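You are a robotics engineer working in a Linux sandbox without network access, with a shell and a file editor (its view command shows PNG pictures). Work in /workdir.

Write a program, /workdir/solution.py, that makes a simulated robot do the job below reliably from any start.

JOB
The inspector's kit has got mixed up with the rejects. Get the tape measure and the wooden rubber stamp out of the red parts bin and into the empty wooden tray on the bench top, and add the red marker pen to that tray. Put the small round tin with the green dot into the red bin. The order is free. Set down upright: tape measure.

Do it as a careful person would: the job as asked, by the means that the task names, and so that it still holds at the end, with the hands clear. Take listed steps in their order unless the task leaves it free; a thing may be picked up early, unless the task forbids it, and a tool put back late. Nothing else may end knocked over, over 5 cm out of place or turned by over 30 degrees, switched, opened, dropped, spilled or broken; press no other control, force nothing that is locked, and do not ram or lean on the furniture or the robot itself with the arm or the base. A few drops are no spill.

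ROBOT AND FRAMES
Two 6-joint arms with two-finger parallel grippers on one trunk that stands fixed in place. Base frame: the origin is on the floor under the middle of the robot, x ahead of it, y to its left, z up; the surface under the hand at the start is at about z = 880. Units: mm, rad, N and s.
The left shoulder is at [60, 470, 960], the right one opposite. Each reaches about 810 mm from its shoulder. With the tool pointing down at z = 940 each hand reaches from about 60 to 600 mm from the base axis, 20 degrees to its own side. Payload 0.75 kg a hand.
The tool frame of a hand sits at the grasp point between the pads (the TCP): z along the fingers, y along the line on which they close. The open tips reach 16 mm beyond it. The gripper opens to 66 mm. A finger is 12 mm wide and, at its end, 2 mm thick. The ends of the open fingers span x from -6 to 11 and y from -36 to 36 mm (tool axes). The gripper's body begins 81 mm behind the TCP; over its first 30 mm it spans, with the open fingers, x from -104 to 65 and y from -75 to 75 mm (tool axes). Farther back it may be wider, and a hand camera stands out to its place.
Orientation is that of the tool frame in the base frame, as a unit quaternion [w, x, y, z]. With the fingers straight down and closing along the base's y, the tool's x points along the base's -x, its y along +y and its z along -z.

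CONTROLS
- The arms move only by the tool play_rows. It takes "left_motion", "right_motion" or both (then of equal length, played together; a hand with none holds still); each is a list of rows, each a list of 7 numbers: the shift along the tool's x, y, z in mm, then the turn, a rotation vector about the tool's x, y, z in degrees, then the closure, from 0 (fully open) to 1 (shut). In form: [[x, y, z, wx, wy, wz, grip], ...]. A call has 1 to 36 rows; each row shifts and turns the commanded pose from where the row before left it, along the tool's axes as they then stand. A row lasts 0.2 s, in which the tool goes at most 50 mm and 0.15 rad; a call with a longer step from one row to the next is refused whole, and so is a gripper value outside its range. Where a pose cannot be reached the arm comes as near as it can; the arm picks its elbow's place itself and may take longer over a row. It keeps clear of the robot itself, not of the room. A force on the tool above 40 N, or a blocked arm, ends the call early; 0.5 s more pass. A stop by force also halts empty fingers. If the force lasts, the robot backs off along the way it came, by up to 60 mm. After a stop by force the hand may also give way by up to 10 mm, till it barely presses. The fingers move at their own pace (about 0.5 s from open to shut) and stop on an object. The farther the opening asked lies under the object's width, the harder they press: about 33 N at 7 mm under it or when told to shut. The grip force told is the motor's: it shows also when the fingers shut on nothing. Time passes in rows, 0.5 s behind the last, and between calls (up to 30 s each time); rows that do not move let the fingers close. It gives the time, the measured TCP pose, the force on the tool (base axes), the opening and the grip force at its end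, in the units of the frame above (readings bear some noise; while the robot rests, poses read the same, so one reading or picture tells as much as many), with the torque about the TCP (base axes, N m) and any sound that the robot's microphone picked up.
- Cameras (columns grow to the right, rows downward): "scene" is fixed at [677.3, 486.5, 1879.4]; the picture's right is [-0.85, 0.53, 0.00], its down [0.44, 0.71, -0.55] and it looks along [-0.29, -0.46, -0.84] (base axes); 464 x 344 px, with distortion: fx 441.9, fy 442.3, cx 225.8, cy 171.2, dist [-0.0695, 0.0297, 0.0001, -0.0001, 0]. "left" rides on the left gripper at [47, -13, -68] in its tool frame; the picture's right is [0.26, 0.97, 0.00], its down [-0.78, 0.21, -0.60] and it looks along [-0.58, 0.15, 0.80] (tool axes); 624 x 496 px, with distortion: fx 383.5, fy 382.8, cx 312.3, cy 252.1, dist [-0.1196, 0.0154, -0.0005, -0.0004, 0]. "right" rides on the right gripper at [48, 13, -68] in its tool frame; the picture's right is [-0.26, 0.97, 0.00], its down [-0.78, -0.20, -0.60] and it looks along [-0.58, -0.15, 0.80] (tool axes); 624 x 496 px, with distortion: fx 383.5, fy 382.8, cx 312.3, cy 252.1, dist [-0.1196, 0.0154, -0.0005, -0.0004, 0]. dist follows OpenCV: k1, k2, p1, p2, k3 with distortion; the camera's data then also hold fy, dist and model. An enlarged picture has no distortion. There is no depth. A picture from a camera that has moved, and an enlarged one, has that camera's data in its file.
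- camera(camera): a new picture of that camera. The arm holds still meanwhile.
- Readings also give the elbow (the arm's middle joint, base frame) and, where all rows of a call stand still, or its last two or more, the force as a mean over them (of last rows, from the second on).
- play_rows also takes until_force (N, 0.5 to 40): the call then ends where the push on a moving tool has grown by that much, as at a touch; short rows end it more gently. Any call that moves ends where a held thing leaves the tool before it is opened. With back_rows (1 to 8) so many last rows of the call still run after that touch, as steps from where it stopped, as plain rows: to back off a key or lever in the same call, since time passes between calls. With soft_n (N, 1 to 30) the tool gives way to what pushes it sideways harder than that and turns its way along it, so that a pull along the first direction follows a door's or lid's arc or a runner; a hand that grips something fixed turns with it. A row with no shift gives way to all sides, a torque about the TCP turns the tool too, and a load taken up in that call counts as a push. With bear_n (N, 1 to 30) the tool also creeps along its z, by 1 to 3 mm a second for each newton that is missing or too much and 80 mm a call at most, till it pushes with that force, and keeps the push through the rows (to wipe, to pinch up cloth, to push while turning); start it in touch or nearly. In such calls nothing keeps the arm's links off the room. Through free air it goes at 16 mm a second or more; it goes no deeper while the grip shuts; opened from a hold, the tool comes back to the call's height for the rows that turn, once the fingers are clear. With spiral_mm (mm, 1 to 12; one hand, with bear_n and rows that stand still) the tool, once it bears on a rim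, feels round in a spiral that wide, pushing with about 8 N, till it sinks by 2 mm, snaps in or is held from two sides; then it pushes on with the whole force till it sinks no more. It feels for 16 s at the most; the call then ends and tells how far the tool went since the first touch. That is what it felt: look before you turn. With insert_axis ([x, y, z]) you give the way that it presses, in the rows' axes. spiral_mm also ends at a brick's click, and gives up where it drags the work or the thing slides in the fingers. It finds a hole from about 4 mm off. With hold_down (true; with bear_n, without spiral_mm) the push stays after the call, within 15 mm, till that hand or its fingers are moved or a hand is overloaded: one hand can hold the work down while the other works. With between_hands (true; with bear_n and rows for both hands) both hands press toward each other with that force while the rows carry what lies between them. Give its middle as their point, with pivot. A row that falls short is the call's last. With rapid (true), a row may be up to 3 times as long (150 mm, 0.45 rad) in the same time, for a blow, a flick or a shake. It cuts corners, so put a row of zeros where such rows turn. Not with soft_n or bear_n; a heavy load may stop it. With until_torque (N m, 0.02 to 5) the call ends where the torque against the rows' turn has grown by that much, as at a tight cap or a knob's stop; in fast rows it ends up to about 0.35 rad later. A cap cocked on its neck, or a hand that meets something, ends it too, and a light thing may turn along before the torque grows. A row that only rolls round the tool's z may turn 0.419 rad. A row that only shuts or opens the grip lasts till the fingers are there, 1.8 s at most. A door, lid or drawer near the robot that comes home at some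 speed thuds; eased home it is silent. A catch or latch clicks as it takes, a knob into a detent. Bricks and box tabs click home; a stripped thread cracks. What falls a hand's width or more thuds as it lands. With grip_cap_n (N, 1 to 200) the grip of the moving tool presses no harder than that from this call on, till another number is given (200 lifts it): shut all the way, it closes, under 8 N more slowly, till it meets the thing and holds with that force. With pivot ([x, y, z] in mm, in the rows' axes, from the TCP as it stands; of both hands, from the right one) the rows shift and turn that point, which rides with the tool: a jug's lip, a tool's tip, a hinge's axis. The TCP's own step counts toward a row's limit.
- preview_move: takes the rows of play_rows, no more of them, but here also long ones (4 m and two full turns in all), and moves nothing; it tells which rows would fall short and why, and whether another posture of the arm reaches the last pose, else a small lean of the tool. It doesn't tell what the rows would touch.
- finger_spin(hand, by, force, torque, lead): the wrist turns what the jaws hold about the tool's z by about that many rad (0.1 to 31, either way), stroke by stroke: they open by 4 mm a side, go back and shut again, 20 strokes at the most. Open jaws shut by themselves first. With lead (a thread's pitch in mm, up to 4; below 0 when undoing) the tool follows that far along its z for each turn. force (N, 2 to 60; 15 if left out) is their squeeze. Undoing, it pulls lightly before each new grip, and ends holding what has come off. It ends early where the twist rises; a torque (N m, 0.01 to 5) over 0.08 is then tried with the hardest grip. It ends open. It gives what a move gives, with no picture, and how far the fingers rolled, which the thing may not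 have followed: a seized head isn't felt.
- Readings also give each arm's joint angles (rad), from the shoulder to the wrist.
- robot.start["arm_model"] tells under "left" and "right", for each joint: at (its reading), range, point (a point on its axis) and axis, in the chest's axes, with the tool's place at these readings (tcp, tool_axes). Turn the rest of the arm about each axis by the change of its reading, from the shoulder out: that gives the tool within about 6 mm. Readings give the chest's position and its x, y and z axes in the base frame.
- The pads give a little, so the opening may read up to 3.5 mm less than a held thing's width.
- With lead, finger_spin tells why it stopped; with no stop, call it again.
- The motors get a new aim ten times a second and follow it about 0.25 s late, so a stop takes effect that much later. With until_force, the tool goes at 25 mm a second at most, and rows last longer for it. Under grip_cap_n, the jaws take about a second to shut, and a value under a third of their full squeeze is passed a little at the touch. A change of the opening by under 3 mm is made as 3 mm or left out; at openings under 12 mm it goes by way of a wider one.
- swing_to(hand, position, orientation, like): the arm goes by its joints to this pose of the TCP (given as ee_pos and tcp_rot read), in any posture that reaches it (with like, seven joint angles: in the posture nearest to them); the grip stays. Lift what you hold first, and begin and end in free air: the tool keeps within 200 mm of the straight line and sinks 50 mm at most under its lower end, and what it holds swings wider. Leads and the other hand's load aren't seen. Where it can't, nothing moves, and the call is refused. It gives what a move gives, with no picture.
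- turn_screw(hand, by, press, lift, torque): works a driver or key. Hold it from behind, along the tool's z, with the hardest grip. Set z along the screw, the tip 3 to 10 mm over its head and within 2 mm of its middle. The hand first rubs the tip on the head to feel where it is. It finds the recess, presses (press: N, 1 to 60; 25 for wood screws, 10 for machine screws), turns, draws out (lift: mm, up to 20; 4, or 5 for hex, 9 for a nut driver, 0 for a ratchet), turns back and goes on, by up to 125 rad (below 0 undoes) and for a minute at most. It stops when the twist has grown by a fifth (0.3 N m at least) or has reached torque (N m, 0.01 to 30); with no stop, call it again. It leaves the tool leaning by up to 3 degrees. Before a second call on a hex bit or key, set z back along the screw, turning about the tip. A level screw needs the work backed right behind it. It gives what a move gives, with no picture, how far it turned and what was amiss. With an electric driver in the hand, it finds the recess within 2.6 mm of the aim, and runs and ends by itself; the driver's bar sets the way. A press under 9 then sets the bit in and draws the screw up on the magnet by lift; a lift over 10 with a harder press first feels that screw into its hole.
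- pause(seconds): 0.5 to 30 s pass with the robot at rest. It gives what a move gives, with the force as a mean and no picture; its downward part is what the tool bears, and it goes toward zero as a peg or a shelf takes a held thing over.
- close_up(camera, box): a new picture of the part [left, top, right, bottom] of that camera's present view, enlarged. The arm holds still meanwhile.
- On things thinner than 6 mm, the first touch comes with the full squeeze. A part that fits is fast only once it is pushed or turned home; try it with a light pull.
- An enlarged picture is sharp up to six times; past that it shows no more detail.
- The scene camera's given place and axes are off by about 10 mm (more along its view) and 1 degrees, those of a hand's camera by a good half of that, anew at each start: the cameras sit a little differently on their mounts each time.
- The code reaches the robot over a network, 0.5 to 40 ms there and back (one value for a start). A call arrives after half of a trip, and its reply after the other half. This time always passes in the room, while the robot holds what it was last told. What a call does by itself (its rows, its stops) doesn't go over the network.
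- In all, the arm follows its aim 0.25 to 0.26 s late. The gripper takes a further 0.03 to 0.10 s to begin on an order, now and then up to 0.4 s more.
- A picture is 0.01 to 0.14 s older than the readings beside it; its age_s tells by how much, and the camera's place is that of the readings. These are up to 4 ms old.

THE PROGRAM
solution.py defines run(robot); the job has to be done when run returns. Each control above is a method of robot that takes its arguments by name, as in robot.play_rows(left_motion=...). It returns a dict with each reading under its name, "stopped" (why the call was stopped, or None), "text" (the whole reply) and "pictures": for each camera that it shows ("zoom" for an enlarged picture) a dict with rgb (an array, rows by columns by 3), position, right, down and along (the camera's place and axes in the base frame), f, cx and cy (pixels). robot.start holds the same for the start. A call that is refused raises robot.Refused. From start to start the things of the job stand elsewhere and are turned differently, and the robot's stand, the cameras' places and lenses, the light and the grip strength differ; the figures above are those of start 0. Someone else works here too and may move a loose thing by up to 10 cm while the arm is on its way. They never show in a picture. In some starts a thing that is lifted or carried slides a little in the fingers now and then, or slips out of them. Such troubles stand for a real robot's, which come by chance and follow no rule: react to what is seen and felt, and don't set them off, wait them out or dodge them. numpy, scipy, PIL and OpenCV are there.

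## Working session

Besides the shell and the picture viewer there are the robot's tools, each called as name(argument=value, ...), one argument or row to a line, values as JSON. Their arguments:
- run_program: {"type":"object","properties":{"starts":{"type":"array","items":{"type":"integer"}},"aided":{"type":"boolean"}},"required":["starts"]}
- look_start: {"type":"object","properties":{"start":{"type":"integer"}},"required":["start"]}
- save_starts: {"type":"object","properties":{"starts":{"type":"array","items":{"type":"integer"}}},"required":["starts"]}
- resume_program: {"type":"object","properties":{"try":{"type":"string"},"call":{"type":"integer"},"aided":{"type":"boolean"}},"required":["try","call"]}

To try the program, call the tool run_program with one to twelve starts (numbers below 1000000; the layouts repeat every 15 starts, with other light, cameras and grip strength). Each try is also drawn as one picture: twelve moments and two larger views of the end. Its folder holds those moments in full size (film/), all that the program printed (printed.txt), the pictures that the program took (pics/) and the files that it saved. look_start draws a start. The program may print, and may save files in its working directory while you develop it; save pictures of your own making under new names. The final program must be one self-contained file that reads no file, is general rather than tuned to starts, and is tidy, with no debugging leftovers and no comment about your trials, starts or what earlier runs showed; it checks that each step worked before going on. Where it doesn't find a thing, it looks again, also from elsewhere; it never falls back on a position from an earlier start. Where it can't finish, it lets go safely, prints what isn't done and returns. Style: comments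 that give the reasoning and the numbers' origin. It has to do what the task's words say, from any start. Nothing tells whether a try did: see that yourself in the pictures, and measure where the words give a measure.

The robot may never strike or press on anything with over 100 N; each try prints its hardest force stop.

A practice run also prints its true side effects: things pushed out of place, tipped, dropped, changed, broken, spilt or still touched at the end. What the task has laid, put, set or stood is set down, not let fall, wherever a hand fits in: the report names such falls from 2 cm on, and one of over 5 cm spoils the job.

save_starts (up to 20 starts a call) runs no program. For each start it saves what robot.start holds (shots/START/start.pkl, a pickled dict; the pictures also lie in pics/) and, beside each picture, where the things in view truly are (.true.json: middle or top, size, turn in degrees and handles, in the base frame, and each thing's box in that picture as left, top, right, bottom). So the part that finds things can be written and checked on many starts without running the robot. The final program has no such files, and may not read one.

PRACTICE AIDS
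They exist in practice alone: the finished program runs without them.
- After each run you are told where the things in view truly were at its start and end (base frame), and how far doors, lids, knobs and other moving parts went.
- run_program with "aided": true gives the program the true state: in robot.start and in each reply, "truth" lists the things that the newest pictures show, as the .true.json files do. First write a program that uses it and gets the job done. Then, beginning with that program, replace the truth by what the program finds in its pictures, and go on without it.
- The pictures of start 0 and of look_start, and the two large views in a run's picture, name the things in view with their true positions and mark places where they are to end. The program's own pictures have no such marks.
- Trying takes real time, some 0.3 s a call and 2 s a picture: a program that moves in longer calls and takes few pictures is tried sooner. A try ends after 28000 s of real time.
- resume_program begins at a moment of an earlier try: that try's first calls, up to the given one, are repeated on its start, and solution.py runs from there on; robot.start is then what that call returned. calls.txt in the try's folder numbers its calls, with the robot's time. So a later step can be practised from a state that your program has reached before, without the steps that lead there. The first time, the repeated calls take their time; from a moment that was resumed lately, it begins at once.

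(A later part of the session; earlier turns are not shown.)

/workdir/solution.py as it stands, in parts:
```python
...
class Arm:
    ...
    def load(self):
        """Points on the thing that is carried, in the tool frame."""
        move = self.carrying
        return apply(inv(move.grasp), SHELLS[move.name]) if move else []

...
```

View /workdir/runs/055_start342/film.png

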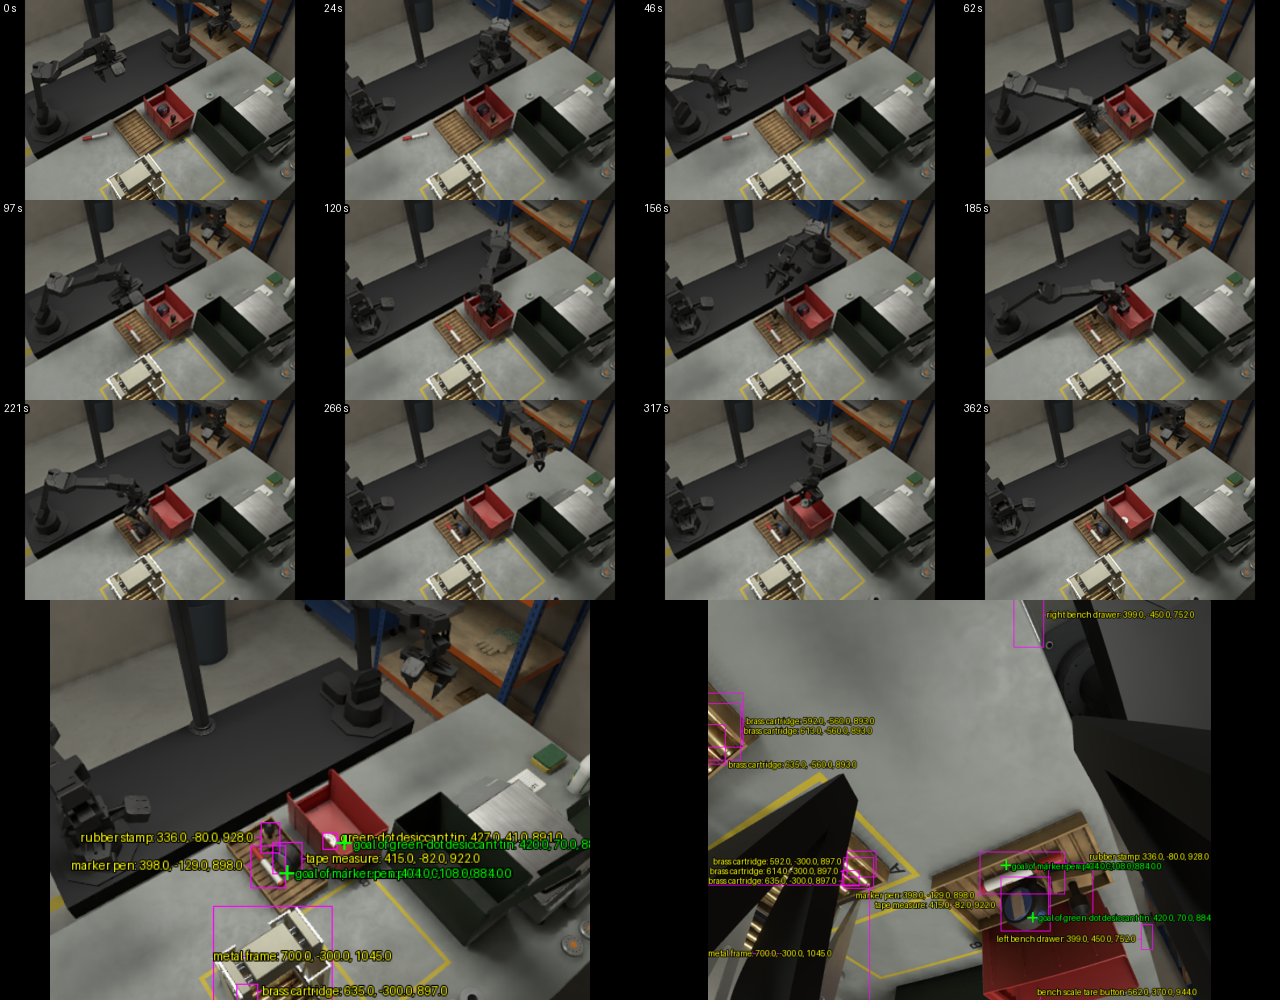

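run_program(
  starts=[350,351,352,353,354,355,356,357,358,359],
)

```text
start 350: the program ran to its end; ended at 280 s after 151 calls; force stops 0; side effects: none; picture: runs/056_start350/film.png
truly, at the start (base frame, mm): tape measure middle [430.0, 120.0, 917.0], turned -90.0 degrees; rubber stamp middle [515.0, 120.0, 923.0], turned -90.0 degrees; marker pen middle [497.0, -292.0, 889.0], turned -57.0 degrees; green-dot desiccant tin middle [374.0, 389.0, 887.0], turned -42.0 degrees; bench scale tare button middle [611.0, 420.0, 944.0], slid to -0.0 (shut 0.0, open 2.0); left bench drawer middle [449.0, 500.0, 752.0], slid to 0.0 (shut 0.0, open 360.0); brass cartridge middle [642.0, -510.0, 893.0], turned 3.0 degrees; right bench drawer middle [449.0, -400.0, 752.0], slid to 0.0 (shut 0.0, open 360.0)
truly, at the end (base frame, mm): tape measure middle [352.0, -28.0, 922.0], turned -175.0 degrees; wooden tray top [418.0, -54.0, 884.0], turned 95.0 degrees; rubber stamp middle [433.0, -21.0, 928.0], turned -175.0 degrees; marker pen middle [401.0, -81.0, 898.0], turned 6.0 degrees; green-dot desiccant tin middle [463.0, 105.0, 891.0], turned -103.0 degrees; reject bin top [467.0, 122.0, 884.0], turned -90.0 degrees; bench scale tare button middle [611.0, 420.0, 944.0], slid to -0.0 (shut 0.0, open 2.0); reject bin middle [467.0, 122.0, 942.0], turned -90.0 degrees; brass cartridge middle [642.0, -510.0, 893.0], turned 3.0 degrees; right bench drawer middle [449.0, -400.0, 752.0], slid to 0.0 (shut 0.0, open 360.0); left bench drawer middle [449.0, 500.0, 752.0], slid to 0.0 (shut 0.0, open 360.0); brass cartridge middle [664.0, -510.0, 893.0], turned 3.0 degrees; brass cartridge middle [642.0, -250.0, 897.0], turned 3.0 degrees; brass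 cartridge middle [685.0, -510.0, 893.0], turned 3.0 degrees
truly, parts that move: bench scale tare button slides from 0 (shut) to 2 (open) mm: -0 at the start, -0 to -0 on the way, -0 at the end; left bench drawer slides from 0 (shut) to 360 (open) mm: 0 at the start, 0 to 0 on the way, 0 at the end; right bench drawer slides from 0 (shut) to 360 (open) mm: 0 at the start, 0 to 0 on the way, 0 at the end

start 351: the program ran to its end; ended at 395 s after 208 calls; force stops 2, the hardest at 40 N; side effects: none; picture: runs/056_start351/film.png
truly, at the start (base frame, mm): tape measure middle [380.0, 70.0, 917.0], turned -90.0 degrees; wooden tray top [357.0, -126.0, 884.0], turned 77.0 degrees; rubber stamp middle [465.0, 70.0, 923.0], turned -90.0 degrees; marker pen middle [413.0, -321.0, 889.0], turned 81.0 degrees; green-dot desiccant tin middle [378.0, 352.0, 887.0], turned -130.0 degrees; reject bin top [420.0, 70.0, 884.0], turned -90.0 degrees; empty wooden tray middle [357.0, -126.0, 893.0], turned 77.0 degrees; bench scale tare button middle [561.0, 370.0, 944.0], slid to -0.0 (shut 0.0, open 2.0); reject bin middle [420.0, 70.0, 942.0], turned -90.0 degrees
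truly, at the end (base frame, mm): tape measure middle [370.0, -110.0, 922.0], turned -13.0 degrees; wooden tray top [358.0, -125.0, 884.0], turned 77.0 degrees; rubber stamp middle [289.0, -94.0, 928.0], turned -143.0 degrees; marker pen middle [364.0, -151.0, 897.0], turned 167.0 degrees; green-dot desiccant tin middle [427.0, 46.0, 891.0], turned 109.0 degrees; reject bin top [420.0, 70.0, 884.0], turned -90.0 degrees; bench scale tare button middle [561.0, 370.0, 944.0], slid to -0.0 (shut 0.0, open 2.0); brass cartridge middle [592.0, -300.0, 897.0], turned 3.0 degrees; brass cartridge middle [592.0, -560.0, 893.0], turned 3.0 degrees; brass cartridge middle [614.0, -560.0, 893.0], turned 3.0 degrees; right bench drawer middle [399.0, -450.0, 752.0], slid to 0.0 (shut 0.0, open 360.0); left bench drawer middle [399.0, 450.0, 752.0], slid to 0.0 (shut 0.0, open 360.0); metal frame middle [700.0, -300.0, 1045.0], turned -90.0 degrees; empty wooden tray middle [358.0, -125.0, 893.0], turned 77.0 degrees; brass cartridge middle [614.0, -300.0, 897.0], turned 3.0 degrees; brass cartridge middle [635.0, -300.0, 897.0], turned 3.0 degrees
truly, parts that move: bench scale tare button slides from 0 (shut) to 2 (open) mm: -0 at the start, -0 to -0 on the way, -0 at the end; right bench drawer slides from 0 (shut) to 360 (open) mm: 0 at the start, 0 to 0 on the way, 0 at the end; left bench drawer slides from 0 (shut) to 360 (open) mm: 0 at the start, 0 to 0 on the way, 0 at the end
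the marker pen slipped out of the fingers
the tape measure lies otherwise than planned for

start 352: the program ran to its end; ended at 245 s after 137 calls; force stops 0; side effects: none; picture: runs/056_start352/film.png
truly, at the start (base frame, mm): tape measure middle [380.0, 170.0, 917.0], turned -90.0 degrees; wooden tray top [420.0, -30.0, 884.0], turned -90.0 degrees; rubber stamp middle [465.0, 170.0, 923.0], turned -90.0 degrees; marker pen middle [364.0, -209.0, 889.0], turned -143.0 degrees; green-dot desiccant tin middle [350.0, 334.0, 887.0], turned 89.0 degrees; reject bin middle [420.0, 170.0, 942.0], turned -90.0 degrees; empty wooden tray middle [420.0, -30.0, 893.0], turned -90.0 degrees; brass cartridge middle [592.0, -460.0, 893.0], turned 3.0 degrees; brass cartridge middle [614.0, -460.0, 893.0], turned 3.0 degrees; brass cartridge middle [635.0, -460.0, 893.0], turned 3.0 degrees; right bench drawer middle [399.0, -350.0, 752.0], slid to 0.0 (shut 0.0, open 360.0); brass cartridge middle [657.0, -460.0, 893.0], turned 3.0 degrees; brass cartridge middle [614.0, -660.0, 893.0], turned 3.0 degrees; brass cartridge middle [592.0, -660.0, 893.0], turned 3.0 degrees
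truly, at the end (base frame, mm): tape measure middle [352.0, -1.0, 922.0], turned -179.0 degrees; wooden tray top [420.0, -30.0, 884.0], turned -90.0 degrees; rubber stamp middle [430.0, -7.0, 928.0], turned -160.0 degrees; marker pen middle [415.0, -51.0, 898.0], turned -180.0 degrees; green-dot desiccant tin middle [427.0, 144.0, 891.0], turned 134.0 degrees; reject bin top [420.0, 170.0, 884.0], turned -90.0 degrees; reject bin middle [420.0, 170.0, 942.0], turned -90.0 degrees; brass cartridge middle [592.0, -460.0, 893.0], turned 3.0 degrees; brass cartridge middle [614.0, -460.0, 893.0], turned 3.0 degrees; brass cartridge middle [635.0, -460.0, 893.0], turned 3.0 degrees; right bench drawer middle [399.0, -350.0, 752.0], slid to 0.0 (shut 0.0, open 360.0); left bench drawer middle [399.0, 550.0, 752.0], slid to 0.0 (shut 0.0, open 360.0); brass cartridge middle [657.0, -460.0, 893.0], turned 3.0 degrees; lot 2208 steel can middle [696.0, 310.0, 971.0], turned 90.0 degrees; brass cartridge middle [592.0, -200.0, 897.0], turned 3.0 degrees; brass cartridge middle [678.0, -460.0, 893.0], turned 3.0 degrees
truly, parts that move: right bench drawer slides from 0 (shut) to 360 (open) mm: 0 at the start, 0 to 0 on the way, 0 at the end; left bench drawer slides from 0 (shut) to 360 (open) mm: 0 at the start, 0 to 0 on the way, 0 at the end; bench scale tare button slides from 0 (shut) to 2 (open) mm: -0 at the start, -0 to -0 on the way, -0 at the end

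start 353: the program ran to its end; ended at 376 s after 206 calls; force stops 0; side effects: none; picture: runs/056_start353/film.png
truly, at the start (base frame, mm): tape measure middle [380.0, 120.0, 917.0], turned -90.0 degrees; wooden tray top [420.0, -80.0, 884.0], turned -90.0 degrees; rubber stamp middle [465.0, 120.0, 923.0], turned -90.0 degrees; marker pen middle [473.0, -350.0, 889.0], turned -158.0 degrees; green-dot desiccant tin middle [472.0, 265.0, 887.0], turned -83.0 degrees; reject bin top [420.0, 120.0, 884.0], turned -90.0 degrees; reject bin middle [420.0, 120.0, 942.0], turned -90.0 degrees; brass cartridge middle [592.0, -510.0, 893.0], turned 3.0 degrees; empty wooden tray middle [420.0, -80.0, 893.0], turned -90.0 degrees; brass cartridge middle [614.0, -510.0, 893.0], turned 3.0 degrees; brass cartridge middle [635.0, -510.0, 893.0], turned 3.0 degrees; brass cartridge middle [592.0, -250.0, 897.0], turned 3.0 degrees; brass cartridge middle [657.0, -510.0, 893.0], turned 3.0 degrees
truly, at the end (base frame, mm): tape measure middle [426.0, -53.0, 922.0], turned 0.0 degrees; wooden tray top [420.0, -80.0, 884.0], turned -90.0 degrees; rubber stamp middle [340.0, -40.0, 928.0], turned -178.0 degrees; marker pen middle [426.0, -104.0, 898.0], turned -178.0 degrees; green-dot desiccant tin middle [399.0, 154.0, 891.0], turned 82.0 degrees; reject bin top [416.0, 118.0, 884.0], turned -90.0 degrees; bench scale tare button middle [561.0, 420.0, 944.0], slid to -0.0 (shut 0.0, open 2.0); brass cartridge middle [592.0, -510.0, 893.0], turned 3.0 degrees; reject bin middle [416.0, 118.0, 942.0], turned -90.0 degrees; brass cartridge middle [614.0, -510.0, 893.0], turned 3.0 degrees; left bench drawer middle [399.0, 500.0, 752.0], slid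 to 0.0 (shut 0.0, open 360.0); right bench drawer middle [399.0, -400.0, 752.0], slid to 0.0 (shut 0.0, open 360.0); brass cartridge middle [635.0, -510.0, 893.0], turned 3.0 degrees; brass cartridge middle [592.0, -250.0, 897.0], turned 3.0 degrees; brass cartridge middle [657.0, -510.0, 893.0], turned 3.0 degrees; metal frame middle [700.0, -250.0, 1045.0], turned -90.0 degrees
truly, parts that move: left bench drawer slides from 0 (shut) to 360 (open) mm: 0 at the start, 0 to 0 on the way, 0 at the end; bench scale tare button slides from 0 (shut) to 2 (open) mm: -0 at the start, -0 to -0 on the way, -0 at the end; right bench drawer slides from 0 (shut) to 360 (open) mm: 0 at the start, 0 to 0 on the way, 0 at the end
the marker pen is not between the fingers
the marker pen is not where it was

start 354: the program ran to its end; ended at 336 s after 184 calls; force stops 11, the hardest at 40 N; side effects: none; picture: runs/056_start354/film.png
truly, at the start (base frame, mm): tape measure middle [380.0, 120.0, 917.0], turned -90.0 degrees; wooden tray top [420.0, -80.0, 884.0], turned -90.0 degrees; rubber stamp middle [465.0, 120.0, 923.0], turned -90.0 degrees; marker pen middle [355.0, -263.0, 889.0], turned -64.0 degrees; green-dot desiccant tin middle [315.0, 301.0, 887.0], turned -176.0 degrees; reject bin top [420.0, 120.0, 884.0], turned -90.0 degrees; bench scale tare button middle [561.0, 420.0, 944.0], slid to -0.0 (shut 0.0, open 2.0); brass cartridge middle [592.0, -510.0, 893.0], turned 3.0 degrees; brass cartridge middle [614.0, -510.0, 893.0], turned 3.0 degrees; left bench drawer middle [399.0, 500.0, 752.0], slid to 0.0 (shut 0.0, open 360.0); right bench drawer middle [399.0, -400.0, 752.0], slid to 0.0 (shut 0.0, open 360.0); brass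 cartridge middle [635.0, -510.0, 893.0], turned 3.0 degrees; brass cartridge middle [592.0, -250.0, 897.0], turned 3.0 degrees; reject bin middle [420.0, 120.0, 942.0], turned -90.0 degrees; brass cartridge middle [657.0, -510.0, 893.0], turned 3.0 degrees
truly, at the end (base frame, mm): tape measure middle [427.0, -61.0, 922.0], turned 0.0 degrees; wooden tray top [420.0, -80.0, 884.0], turned -90.0 degrees; rubber stamp middle [343.0, -45.0, 928.0], turned -177.0 degrees; marker pen middle [417.0, -105.0, 898.0], turned 0.0 degrees; green-dot desiccant tin middle [414.0, 144.0, 891.0], turned -146.0 degrees; reject bin top [417.0, 121.0, 884.0], turned -90.0 degrees; bench scale tare button middle [561.0, 420.0, 944.0], slid to -0.0 (shut 0.0, open 2.0); brass cartridge middle [592.0, -510.0, 893.0], turned 3.0 degrees; brass cartridge middle [614.0, -510.0, 893.0], turned 3.0 degrees; reject bin middle [417.0, 121.0, 942.0], turned -90.0 degrees; left bench drawer middle [399.0, 500.0, 752.0], slid to 0.0 (shut 0.0, open 360.0); right bench drawer middle [399.0, -400.0, 752.0], slid to 0.0 (shut 0.0, open 360.0); brass cartridge middle [635.0, -510.0, 893.0], turned 3.0 degrees; brass cartridge middle [592.0, -250.0, 897.0], turned 3.0 degrees; brass cartridge middle [657.0, -510.0, 893.0], turned 3.0 degrees; metal frame middle [700.0, -250.0, 1045.0], turned -90.0 degrees
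truly, parts that move: bench scale tare button slides from 0 (shut) to 2 (open) mm: -0 at the start, -0 to -0 on the way, -0 at the end; left bench drawer slides from 0 (shut) to 360 (open) mm: 0 at the start, 0 to 0 on the way, 0 at the end; right bench drawer slides from 0 (shut) to 360 (open) mm: 0 at the start, 0 to 0 on the way, 0 at the end

start 355: the program ran to its end; ended at 351 s after 180 calls; force stops 2, the hardest at 40 N; side effects: none; picture: runs/056_start355/film.png
truly, at the start (base frame, mm): tape measure middle [380.0, 70.0, 917.0], turned -90.0 degrees; wooden tray top [420.0, -130.0, 884.0], turned -90.0 degrees; rubber stamp middle [465.0, 70.0, 923.0], turned -90.0 degrees; marker pen middle [363.0, -269.0, 889.0], turned -179.0 degrees; green-dot desiccant tin middle [369.0, 200.0, 887.0], turned -163.0 degrees; reject bin top [420.0, 70.0, 884.0], turned -90.0 degrees; empty wooden tray middle [420.0, -130.0, 893.0], turned -90.0 degrees; bench scale tare button middle [561.0, 370.0, 944.0], slid to -0.0 (shut 0.0, open 2.0); reject bin middle [420.0, 70.0, 942.0], turned -90.0 degrees; left bench drawer middle [399.0, 450.0, 752.0], slid to 0.0 (shut 0.0, open 360.0)
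truly, at the end (base frame, mm): tape measure middle [430.0, -115.0, 922.0], turned -15.0 degrees; wooden tray top [421.0, -129.0, 884.0], turned -90.0 degrees; rubber stamp middle [342.0, -88.0, 928.0], turned 180.0 degrees; marker pen middle [415.0, -153.0, 899.0], turned 180.0 degrees; green-dot desiccant tin middle [380.0, 44.0, 891.0], turned -148.0 degrees; reject bin top [421.0, 70.0, 884.0], turned -90.0 degrees; bench scale tare button middle [561.0, 370.0, 944.0], slid to -0.0 (shut 0.0, open 2.0); brass cartridge middle [592.0, -560.0, 893.0], turned 3.0 degrees; brass cartridge middle [592.0, -300.0, 897.0], turned 3.0 degrees; brass cartridge middle [614.0, -560.0, 893.0], turned 3.0 degrees; left bench drawer middle [399.0, 450.0, 752.0], slid to 0.0 (shut 0.0, open 360.0); right bench drawer middle [399.0, -450.0, 752.0], slid to 0.0 (shut 0.0, open 360.0); metal frame middle [700.0, -300.0, 1045.0], turned -90.0 degrees; brass cartridge middle [614.0, -300.0, 897.0], turned 3.0 degrees; brass cartridge middle [635.0, -560.0, 893.0], turned 3.0 degrees; brass cartridge middle [635.0, -300.0, 897.0], turned 3.0 degrees
truly, parts that move: bench scale tare button slides from 0 (shut) to 2 (open) mm: -0 at the start, -0 to -0 on the way, -0 at the end; left bench drawer slides from 0 (shut) to 360 (open) mm: 0 at the start, 0 to 0 on the way, 0 at the end; right bench drawer slides from 0 (shut) to 360 (open) mm: 0 at the start, 0 to 0 on the way, 0 at the end
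the marker pen is not where it was

start 356: the program ran to its end; ended at 499 s after 224 calls; force stops 5, the hardest at 40 N; side effects: none; picture: runs/056_start356/film.png
truly, at the start (base frame, mm): tape measure middle [380.0, 70.0, 917.0], turned -90.0 degrees; wooden tray top [351.0, -192.0, 884.0], turned 146.0 degrees; rubber stamp middle [465.0, 70.0, 923.0], turned -90.0 degrees; marker pen middle [457.0, -427.0, 889.0], turned 97.0 degrees; green-dot desiccant tin middle [446.0, 283.0, 887.0], turned -27.0 degrees; reject bin top [420.0, 70.0, 884.0], turned -90.0 degrees; empty wooden tray middle [351.0, -192.0, 893.0], turned 146.0 degrees; bench scale tare button middle [561.0, 370.0, 944.0], slid to -0.0 (shut 0.0, open 2.0); reject bin middle [420.0, 70.0, 942.0], turned -90.0 degrees; left bench drawer middle [399.0, 450.0, 752.0], slid to 0.0 (shut 0.0, open 360.0)
truly, at the end (base frame, mm): tape measure middle [307.0, -215.0, 922.0], turned -79.0 degrees; wooden tray top [351.0, -192.0, 884.0], turned 146.0 degrees; rubber stamp middle [350.0, -141.0, 928.0], turned -111.0 degrees; marker pen middle [377.0, -201.0, 898.0], turned 56.0 degrees; green-dot desiccant tin middle [424.0, 53.0, 891.0], turned -83.0 degrees; reject bin top [416.0, 72.0, 884.0], turned -90.0 degrees; bench scale tare button middle [561.0, 370.0, 944.0], slid to -0.0 (shut 0.0, open 2.0); empty wooden tray middle [351.0, -192.0, 893.0], turned 146.0 degrees; brass cartridge middle [592.0, -560.0, 893.0], turned 3.0 degrees; brass cartridge middle [592.0, -300.0, 897.0], turned 3.0 degrees; brass cartridge middle [614.0, -560.0, 893.0], turned 3.0 degrees; left bench drawer middle [399.0, 450.0, 752.0], slid to 0.0 (shut 0.0, open 360.0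); right bench drawer middle [399.0, -450.0, 752.0], slid to 0.0 (shut 0.0, open 360.0); metal frame middle [700.0, -300.0, 1045.0], turned -90.0 degrees; brass cartridge middle [614.0, -300.0, 897.0], turned 3.0 degrees; brass cartridge middle [635.0, -560.0, 893.0], turned 3.0 degrees
truly, parts that move: bench scale tare button slides from 0 (shut) to 2 (open) mm: -0 at the start, -0 to -0 on the way, -0 at the end; left bench drawer slides from 0 (shut) to 360 (open) mm: 0 at the start, 0 to 0 on the way, 0 at the end; right bench drawer slides from 0 (shut) to 360 (open) mm: 0 at the start, 0 to 0 on the way, 0 at the end
the tape measure is not where it was
the tape measure is not where it was

start 357: the program ran to its end; ended at 326 s after 173 calls; force stops 0; side effects: none; picture: runs/056_start357/film.png
truly, at the start (base frame, mm): tape measure middle [380.0, 70.0, 917.0], turned -90.0 degrees; wooden tray top [405.0, -110.0, 884.0], turned 92.0 degrees; rubber stamp middle [465.0, 70.0, 923.0], turned -90.0 degrees; marker pen middle [299.0, -297.0, 889.0], turned -109.0 degrees; green-dot desiccant tin middle [438.0, 367.0, 887.0], turned 128.0 degrees; empty wooden tray middle [405.0, -110.0, 893.0], turned 92.0 degrees; bench scale tare button middle [561.0, 370.0, 944.0], slid to -0.0 (shut 0.0, open 2.0); reject bin middle [420.0, 70.0, 942.0], turned -90.0 degrees; left bench drawer middle [399.0, 450.0, 752.0], slid to 0.0 (shut 0.0, open 360.0)
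truly, at the end (base frame, mm): tape measure middle [337.0, -88.0, 922.0], turned 2.0 degrees; wooden tray top [405.0, -109.0, 884.0], turned 92.0 degrees; rubber stamp middle [412.0, -89.0, 928.0], turned -175.0 degrees; marker pen middle [400.0, -130.0, 898.0], turned -179.0 degrees; green-dot desiccant tin middle [413.0, 51.0, 891.0], turned 46.0 degrees; reject bin top [420.0, 70.0, 884.0], turned -90.0 degrees; bench scale tare button middle [561.0, 370.0, 944.0], slid to -0.0 (shut 0.0, open 2.0); brass cartridge middle [592.0, -300.0, 897.0], turned 3.0 degrees; brass cartridge middle [592.0, -560.0, 893.0], turned 3.0 degrees; brass cartridge middle [614.0, -560.0, 893.0], turned 3.0 degrees; right bench drawer middle [399.0, -450.0, 752.0], slid to 0.0 (shut 0.0, open 360.0); metal frame middle [700.0, -300.0, 1045.0], turned -90.0 degrees; brass cartridge middle [614.0, -300.0, 897.0], turned 3.0 degrees; brass cartridge middle [635.0, -300.0, 897.0], turned 3.0 degrees; brass cartridge middle [635.0, -560.0, 893.0], turned 3.0 degrees; brass cartridge middle [657.0, -560.0, 893.0], turned 3.0 degrees
truly, parts that move: bench scale tare button slides from 0 (shut) to 2 (open) mm: -0 at the start, -0 to -0 on the way, -0 at the end; left bench drawer slides from 0 (shut) to 360 (open) mm: 0 at the start, 0 to 0 on the way, 0 at the end; right bench drawer slides from 0 (shut) to 360 (open) mm: 0 at the start, 0 to 0 on the way, 0 at the end

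start 358: the program ran to its end; ended at 367 s after 196 calls; force stops 0; side effects: none; picture: runs/056_start358/film.png
truly, at the start (base frame, mm): tape measure middle [380.0, 120.0, 917.0], turned -90.0 degrees; wooden tray top [389.0, -76.0, 884.0], turned 84.0 degrees; rubber stamp middle [465.0, 120.0, 923.0], turned -90.0 degrees; marker pen middle [416.0, -222.0, 889.0], turned -26.0 degrees; green-dot desiccant tin middle [471.0, 260.0, 887.0], turned -11.0 degrees; bench scale tare button middle [561.0, 420.0, 944.0], slid to -0.0 (shut 0.0, open 2.0); brass cartridge middle [592.0, -510.0, 893.0], turned 3.0 degrees; brass cartridge middle [614.0, -510.0, 893.0], turned 3.0 degrees; left bench drawer middle [399.0, 500.0, 752.0], slid to 0.0 (shut 0.0, open 360.0); brass cartridge middle [635.0, -510.0, 893.0], turned 3.0 degrees; brass cartridge middle [592.0, -250.0, 897.0], turned 3.0 degrees; reject bin middle [420.0, 120.0, 942.0], turned -90.0 degrees; brass cartridge middle [657.0, -510.0, 893.0], turned 3.0 degrees
truly, at the end (base frame, mm): tape measure middle [325.0, -48.0, 922.0], turned 159.0 degrees; wooden tray top [390.0, -76.0, 884.0], turned 84.0 degrees; rubber stamp middle [414.0, -53.0, 928.0], turned -152.0 degrees; marker pen middle [396.0, -102.0, 897.0], turned -5.0 degrees; green-dot desiccant tin middle [439.0, 93.0, 891.0], turned -49.0 degrees; reject bin top [419.0, 120.0, 884.0], turned -90.0 degrees; bench scale tare button middle [561.0, 420.0, 944.0], slid to -0.0 (shut 0.0, open 2.0); brass cartridge middle [592.0, -510.0, 893.0], turned 3.0 degrees; brass cartridge middle [614.0, -510.0, 893.0], turned 3.0 degrees; reject bin middle [419.0, 120.0, 942.0], turned -90.0 degrees; right bench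 drawer middle [399.0, -400.0, 752.0], slid to 0.0 (shut 0.0, open 360.0); left bench drawer middle [399.0, 500.0, 752.0], slid to 0.0 (shut 0.0, open 360.0); brass cartridge middle [592.0, -250.0, 897.0], turned 3.0 degrees; brass cartridge middle [635.0, -510.0, 893.0], turned 3.0 degrees; brass cartridge middle [657.0, -510.0, 893.0], turned 3.0 degrees; metal frame middle [700.0, -250.0, 1045.0], turned -90.0 degrees
truly, parts that move: bench scale tare button slides from 0 (shut) to 2 (open) mm: -0 at the start, -0 to -0 on the way, -0 at the end; left bench drawer slides from 0 (shut) to 360 (open) mm: 0 at the start, 0 to 0 on the way, 0 at the end; right bench drawer slides from 0 (shut) to 360 (open) mm: 0 at the start, 0 to 0 on the way, 0 at the end
the fingers came down on something
the marker pen is not where it was
the marker pen is not between the fingers
the marker pen is not where it was

start 359: the program ran to its end; ended at 380 s after 205 calls; force stops 0; side effects: none; picture: runs/056_start359/film.png
truly, at the start (base frame, mm): tape measure middle [380.0, 70.0, 917.0], turned -90.0 degrees; wooden tray top [377.0, -188.0, 884.0], turned -68.0 degrees; rubber stamp middle [465.0, 70.0, 923.0], turned -90.0 degrees; marker pen middle [314.0, -380.0, 889.0], turned 32.0 degrees; green-dot desiccant tin middle [343.0, 364.0, 887.0], turned -27.0 degrees; bench scale tare button middle [561.0, 370.0, 944.0], slid to -0.0 (shut 0.0, open 2.0); empty wooden tray middle [377.0, -188.0, 893.0], turned -68.0 degrees; brass cartridge middle [592.0, -560.0, 893.0], turned 3.0 degrees; brass cartridge middle [614.0, -560.0, 893.0], turned 3.0 degrees; left bench drawer middle [399.0, 450.0, 752.0], slid to 0.0 (shut 0.0, open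 360.0); right bench drawer middle [399.0, -450.0, 752.0], slid to 0.0 (shut 0.0, open 360.0); brass cartridge middle [592.0, -300.0, 897.0], turned 3.0 degrees; metal frame middle [700.0, -300.0, 1045.0], turned -90.0 degrees; lot card middle [600.0, 640.0, 881.0], turned -90.0 degrees; brass cartridge middle [635.0, -560.0, 893.0], turned 3.0 degrees; brass cartridge middle [614.0, -300.0, 897.0], turned 3.0 degrees
truly, at the end (base frame, mm): tape measure middle [395.0, -157.0, 922.0], turned -158.0 degrees; wooden tray top [378.0, -190.0, 884.0], turned -68.0 degrees; rubber stamp middle [313.0, -198.0, 928.0], turned -145.0 degrees; marker pen middle [398.0, -214.0, 898.0], turned 22.0 degrees; green-dot desiccant tin middle [410.0, 51.0, 891.0], turned -42.0 degrees; reject bin top [420.0, 70.0, 884.0], turned -90.0 degrees; bench scale tare button middle [561.0, 370.0, 944.0], slid to -0.0 (shut 0.0, open 2.0); empty wooden tray middle [378.0, -190.0, 893.0], turned -68.0 degrees; brass cartridge middle [592.0, -300.0, 897.0], turned 3.0 degrees; brass cartridge middle [592.0, -560.0, 893.0], turned 3.0 degrees; brass cartridge middle [614.0, -560.0, 893.0], turned 3.0 degrees; left bench drawer middle [399.0, 450.0, 752.0], slid to 0.0 (shut 0.0, open 360.0); right bench drawer middle [399.0, -450.0, 752.0], slid to 0.0 (shut 0.0, open 360.0); metal frame middle [700.0, -300.0, 1045.0], turned -90.0 degrees; brass cartridge middle [614.0, -300.0, 897.0], turned 3.0 degrees; brass cartridge middle [635.0, -300.0, 897.0], turned 3.0 degrees
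truly, parts that move: bench scale tare button slides from 0 (shut) to 2 (open) mm: -0 at the start, -0 to -0 on the way, -0 at the end; left bench drawer slides from 0 (shut) to 360 (open) mm: 0 at the start, 0 to 0 on the way, 0 at the end; right bench drawer slides from 0 (shut) to 360 (open) mm: 0 at the start, 0 to 0 on the way, 0 at the end
```

```bash
cd /workdir; cat src/60_arm.py | sed -n 1,125p; ./mk.sh >/dev/null
```

```text
# -------------------------------------------------------------------------------------- arms

# How far a joint trails its command, fitted to the readings: half its dead band, and what each
# mm of the wrist's overhang adds to the shoulder's dead band and to its sag.
SLACK = np.array([0.002, 0.006, 0.005, 0.002, 0.002, 0.002])
SLACK_PER_MM, SAG_PER_MM = np.outer([2.3e-5, -7e-5], [0, 1, 0, 0, 0, 0])


class Setback(Exception):
    """A step did not work out; the thing has to be looked at and planned for anew."""


class Arm:
    """Moves one hand to true poses, making up for its reading errors, sag and friction."""

    def __init__(self, robot, world, hand):
        self.robot, self.world, self.hand = robot, world, hand
        self.readings = robot.start
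        self.aim = self.told  # the commanded pose, from which rows go on
        self.heading = np.zeros(6)  # the way in which each joint went last
        self.offset = np.zeros(6)  # what the joints trail by, beyond the model
        self.offset -= self.lead(self.joints(self.told))
        self.opening = FULL_GAP
        self.carrying = None  # the move whose thing is between the fingers

    @property
    def told(self):
        return told_pose(self.readings, self.hand)

    @property
    def tool(self):
        return self.world.true_tool(self.hand, self.told)

    @property
    def gap(self):
        return self.readings[self.hand + "_finger_gap"]

    @property
    def load(self):
        """Points on the thing that is carried, in the tool frame."""
        move = self.carrying
        return apply(inv(move.grasp), SHELLS[move.name]) if move else []

    def joints(self, told):
        return inverse(self.hand, told)[0]

    def lead(self, q):
        """How far the command has to be ahead of these joint angles."""
        overhang = (about(1, q[1]) @ UPPER_ARM)[0] + FOREARM * np.sin(q[1] + q[2])
        return (self.offset + SAG_PER_MM * overhang
                + self.heading * (SLACK + SLACK_PER_MM * overhang))

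    def play(self, steps):
        """Plays pose steps as rows, and tells why the robot stopped them, if it did."""
        grip = float(np.clip(1 - self.opening / FULL_GAP, 0, 1))
        rows = [[*step[:3, 3].tolist(), *np.degrees(rotvec(step[:3, :3])).tolist(), grip]
                for step in steps]
        for first in range(0, len(rows), 36):
            self.readings = self.robot.play_rows(**{self.hand + "_motion": rows[first:first + 36]})
            if self.readings["stopped"]:
                self.aim = self.told
                return self.readings["stopped"]
        return None

    def steps_along(self, path):
        """The steps of the command that take the joints through true poses."""
        q, steps = self.joints(self.told), []
        for tool in path:
            q, before = self.joints(self.world.told_tool(self.hand, tool)), q
            self.heading = np.where(np.abs(q - before) > 0.001, np.sign(q - before), self.heading)
            aims = [self.joints(self.aim), q + self.lead(q)]
            end = forward(self.hand, aims[1])
            count = int(max(distance(self.aim, end) / 42, angle_between(self.aim, end) / 0.14)) + 1
            for joints in np.linspace(*aims, count + 1)[1:]:
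                aim = forward(self.hand, joints)
                steps.append(inv(self.aim) @ aim)
                self.aim = aim
        return steps + [np.eye(4)]

    def follow(self, path, touching=False):
        """Goes through true poses. With the arm stretched, friction alone reads as up to 36 N
        and may trip the robot's stop at 40 N, so there a stopped move is taken up again."""
        for _ in range(2 if touching else 6):
            stopped = self.play(self.steps_along(path))
            self.check_load()
            q, reach = inverse(self.hand, self.told)
            if not stopped or reach < 560:
                break
            path = path[np.linalg.norm(self.joints(np.array(path)) - self.joints(self.tool),
                                       axis=1).argmin():]
        if not touching:  # in touch, a lag tells nothing about the joints
            if stopped:
                raise Setback(stopped)
            self.offset += self.joints(self.aim) - q - self.lead(q)

    def check_load(self):
        move = self.carrying
        if move and self.gap < move.grip.width / 3:
            self.carrying = None
            self.world.lost[move.name] = self.world.resting(move.name, self.tool @ inv(move.grasp))
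            raise Setback(f"the {LABELS[move.name]} slipped out of the fingers")

    def set_opening(self, opening):
        self.opening, tool = opening, self.tool
        if self.play([np.eye(4)] * 2):  # a stop halts the fingers and lets the arm sag
            self.follow([tool, tool], touching=True)

    def reach(self, path, within=None, tries=4, blocked=np.inf):
        """Follows a path; with within, it corrects until the hand is that near the end. A hand
        that ends more than blocked too high stands on something, and is not pushed on."""
        self.follow(path)
        if self.tool[2, 3] - path[-1][2, 3] > blocked:
            raise Setback("the fingers came down on something")
        for _ in range(tries if within else 0):
            if distance(self.tool, path[-1]) < within and angle_between(self.tool, path[-1]) < 0.02:
                break
            self.follow(path[-1:])

    def move(self, goal, step, **limits):
        path = path_between(self.hand, self.tool, within_reach(self.hand, goal), step)
        self.reach(path, **limits)

    def lift(self, height):
        self.reach(shaft(self.hand, self.tool, height, 8)[1:])
```

run_program(
  starts=[354],
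  aided=true,
)

```text
start 354: the program ran to its end; ended at 347 s after 190 calls; force stops 11, the hardest at 40 N; side effects: none; picture: runs/057_start354/film.png
truly, at the start (base frame, mm): tape measure middle [380.0, 120.0, 917.0], turned -90.0 degrees; wooden tray top [420.0, -80.0, 884.0], turned -90.0 degrees; rubber stamp middle [465.0, 120.0, 923.0], turned -90.0 degrees; marker pen middle [355.0, -263.0, 889.0], turned -64.0 degrees; green-dot desiccant tin middle [315.0, 301.0, 887.0], turned -176.0 degrees; reject bin top [420.0, 120.0, 884.0], turned -90.0 degrees; bench scale tare button middle [561.0, 420.0, 944.0], slid to -0.0 (shut 0.0, open 2.0); brass cartridge middle [592.0, -510.0, 893.0], turned 3.0 degrees; brass cartridge middle [614.0, -510.0, 893.0], turned 3.0 degrees; left bench drawer middle [399.0, 500.0, 752.0], slid to 0.0 (shut 0.0, open 360.0); right bench drawer middle [399.0, -400.0, 752.0], slid to 0.0 (shut 0.0, open 360.0); brass cartridge middle [635.0, -510.0, 893.0], turned 3.0 degrees; brass cartridge middle [592.0, -250.0, 897.0], turned 3.0 degrees; reject bin middle [420.0, 120.0, 942.0], turned -90.0 degrees; brass cartridge middle [657.0, -510.0, 893.0], turned 3.0 degrees
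truly, at the end (base frame, mm): tape measure middle [430.0, -59.0, 922.0], turned 0.0 degrees; wooden tray top [420.0, -80.0, 884.0], turned -90.0 degrees; rubber stamp middle [348.0, -37.0, 928.0], turned -179.0 degrees; marker pen middle [416.0, -105.0, 898.0], turned 0.0 degrees; green-dot desiccant tin middle [414.0, 144.0, 891.0], turned -146.0 degrees; reject bin top [416.0, 121.0, 884.0], turned -90.0 degrees; bench scale tare button middle [561.0, 420.0, 944.0], slid to -0.0 (shut 0.0, open 2.0); brass cartridge middle [592.0, -510.0, 893.0], turned 3.0 degrees; brass cartridge middle [614.0, -510.0, 893.0], turned 3.0 degrees; reject bin middle [416.0, 121.0, 942.0], turned -90.0 degrees; right bench drawer middle [399.0, -400.0, 752.0], slid to 0.0 (shut 0.0, open 360.0); brass cartridge middle [635.0, -510.0, 893.0], turned 3.0 degrees; brass cartridge middle [592.0, -250.0, 897.0], turned 3.0 degrees; left bench drawer middle [399.0, 500.0, 752.0], slid to 0.0 (shut 0.0, open 360.0); brass cartridge middle [657.0, -510.0, 893.0], turned 3.0 degrees; metal frame middle [700.0, -250.0, 1045.0], turned -90.0 degrees
truly, parts that move: bench scale tare button slides from 0 (shut) to 2 (open) mm: -0 at the start, -0 to -0 on the way, -0 at the end; left bench drawer slides from 0 (shut) to 360 (open) mm: 0 at the start, 0 to 0 on the way, 0 at the end; right bench drawer slides from 0 (shut) to 360 (open) mm: 0 at the start, 0 to 0 on the way, 0 at the end
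```

```bash
cd /workdir; cp solution_055.py solution.py; grep -E -A2 "STOPPED" runs/057_start354/trace.txt | grep -E "STOPPED|move|touch" | cut -c1-150 | head -30; python3 - <<'E'
import pickle,numpy as np
C=pickle.load(open('/workdir/runs/057_start354/calls.pkl','rb'))
for k,kw,r in C:
    if r and r.get('stopped'):
        h='left' if 'left_motion' in kw else 'right'; print(h,np.round(r[h+'_ee_pos']),np.round(r[h+'_contact_force']))
E
```

```text
[90] STOPPED stopped in row 10 (left hand): the force on the tool passed its limit at 40 N (the readings are from after the
[91] STOPPED stopped in row 2 (left hand): the force on the tool passed its limit at 40 N (the readings are from after the 
[112] STOPPED stopped in row 1 (left hand): the force on the tool passed its limit at 40 N (the readings are from after the 
[113] move left [ 450.8  122.8 1043.9] yaw174 lean-10 side-0 err [ 1.   0.2 -2.6] 0.9deg calls 2 gap 65.5 F [-16.  13. -11.]
[114] move left [450.8 122.8 995.1] yaw174 lean-10 side0 err [-0.1 -0.8  2.5] 0.5deg calls 1 gap 65.5 F [ 22. -20.   6.]
[126] STOPPED stopped in row 4 (left hand): the force on the tool passed its limit at 40 N (the readings are from after the 
[127] STOPPED stopped in row 7 (left hand): the force on the tool passed its limit at 40 N (the readings are from after the 
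[132] STOPPED stopped in row 6 (left hand): the force on the tool passed its limit at 40 N (the readings are from after the 
[133] STOPPED stopped in row 4 (left hand): the force on the tool passed its limit at 40 N (the readings are from after the 
[141] STOPPED stopped in row 10 (left hand): the force on the tool passed its limit at 40 N (the readings are from after the
[142] move left [ 341.1  -30.7 1014. ] yaw90 lean-11 side-0 err [-1.7 -0.1 -4.5] 0.9deg calls 2 gap 41.4 F [ -5.   7. -11.]
[145] STOPPED stopped in row 3 (left hand): the force on the tool passed its limit at 40 N (the readings are from after the 
[147] STOPPED stopped in row 2 (left hand): the force on the tool passed its limit at 40 N (the readings are from after the 
[148] STOPPED stopped in row 2 (left hand): the force on the tool passed its limit at 40 N (the readings are from after the 
[149] move left [ 340.6  -30.9 1043.4] yaw90 lean-15 side-2 err [ 0.  -0.8 -0.1] 0.7deg calls 5 gap 65.5 F [-15.  22. -13.]
[151] move left [ 306.   306.9 1043.4] yaw60 lean15 side-0 err [-0.2  0.9  0.3] 0.3deg calls 2 gap 65.5 F [12. -9.  6.]
left [411. -59. 970.] [-12.  29.  -9.]
left [410. -60. 975.] [-6. 16. -4.]
left [ 411.  -63. 1054.] [-12.  30. -11.]
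left [ 450.  110. 1113.] [-6.  6. -4.]
left [ 438.   96. 1112.] [-1.  1.  0.]
left [348. -42. 985.] [-12.  20.  -7.]
left [346. -42. 978.] [-8. 11. -4.]
left [ 341.  -42. 1016.] [-11.  16.  -7.]
left [ 343.  -40. 1037.] [-14.  21.  -9.]
left [ 343.  -40. 1053.] [-0. -0.  0.]
left [ 342.  -39. 1047.] [-14.  21.  -9.]
```

```bash
cd /workdir; cmp solution.py runs/056_start359/solution.py && echo same; grep -nEi "trace|truth|debug|pickle|open\(|start [0-9]|trial|earlier run" solution.py; wc -l solution.py
```

```text
same
1861 solution.py
```

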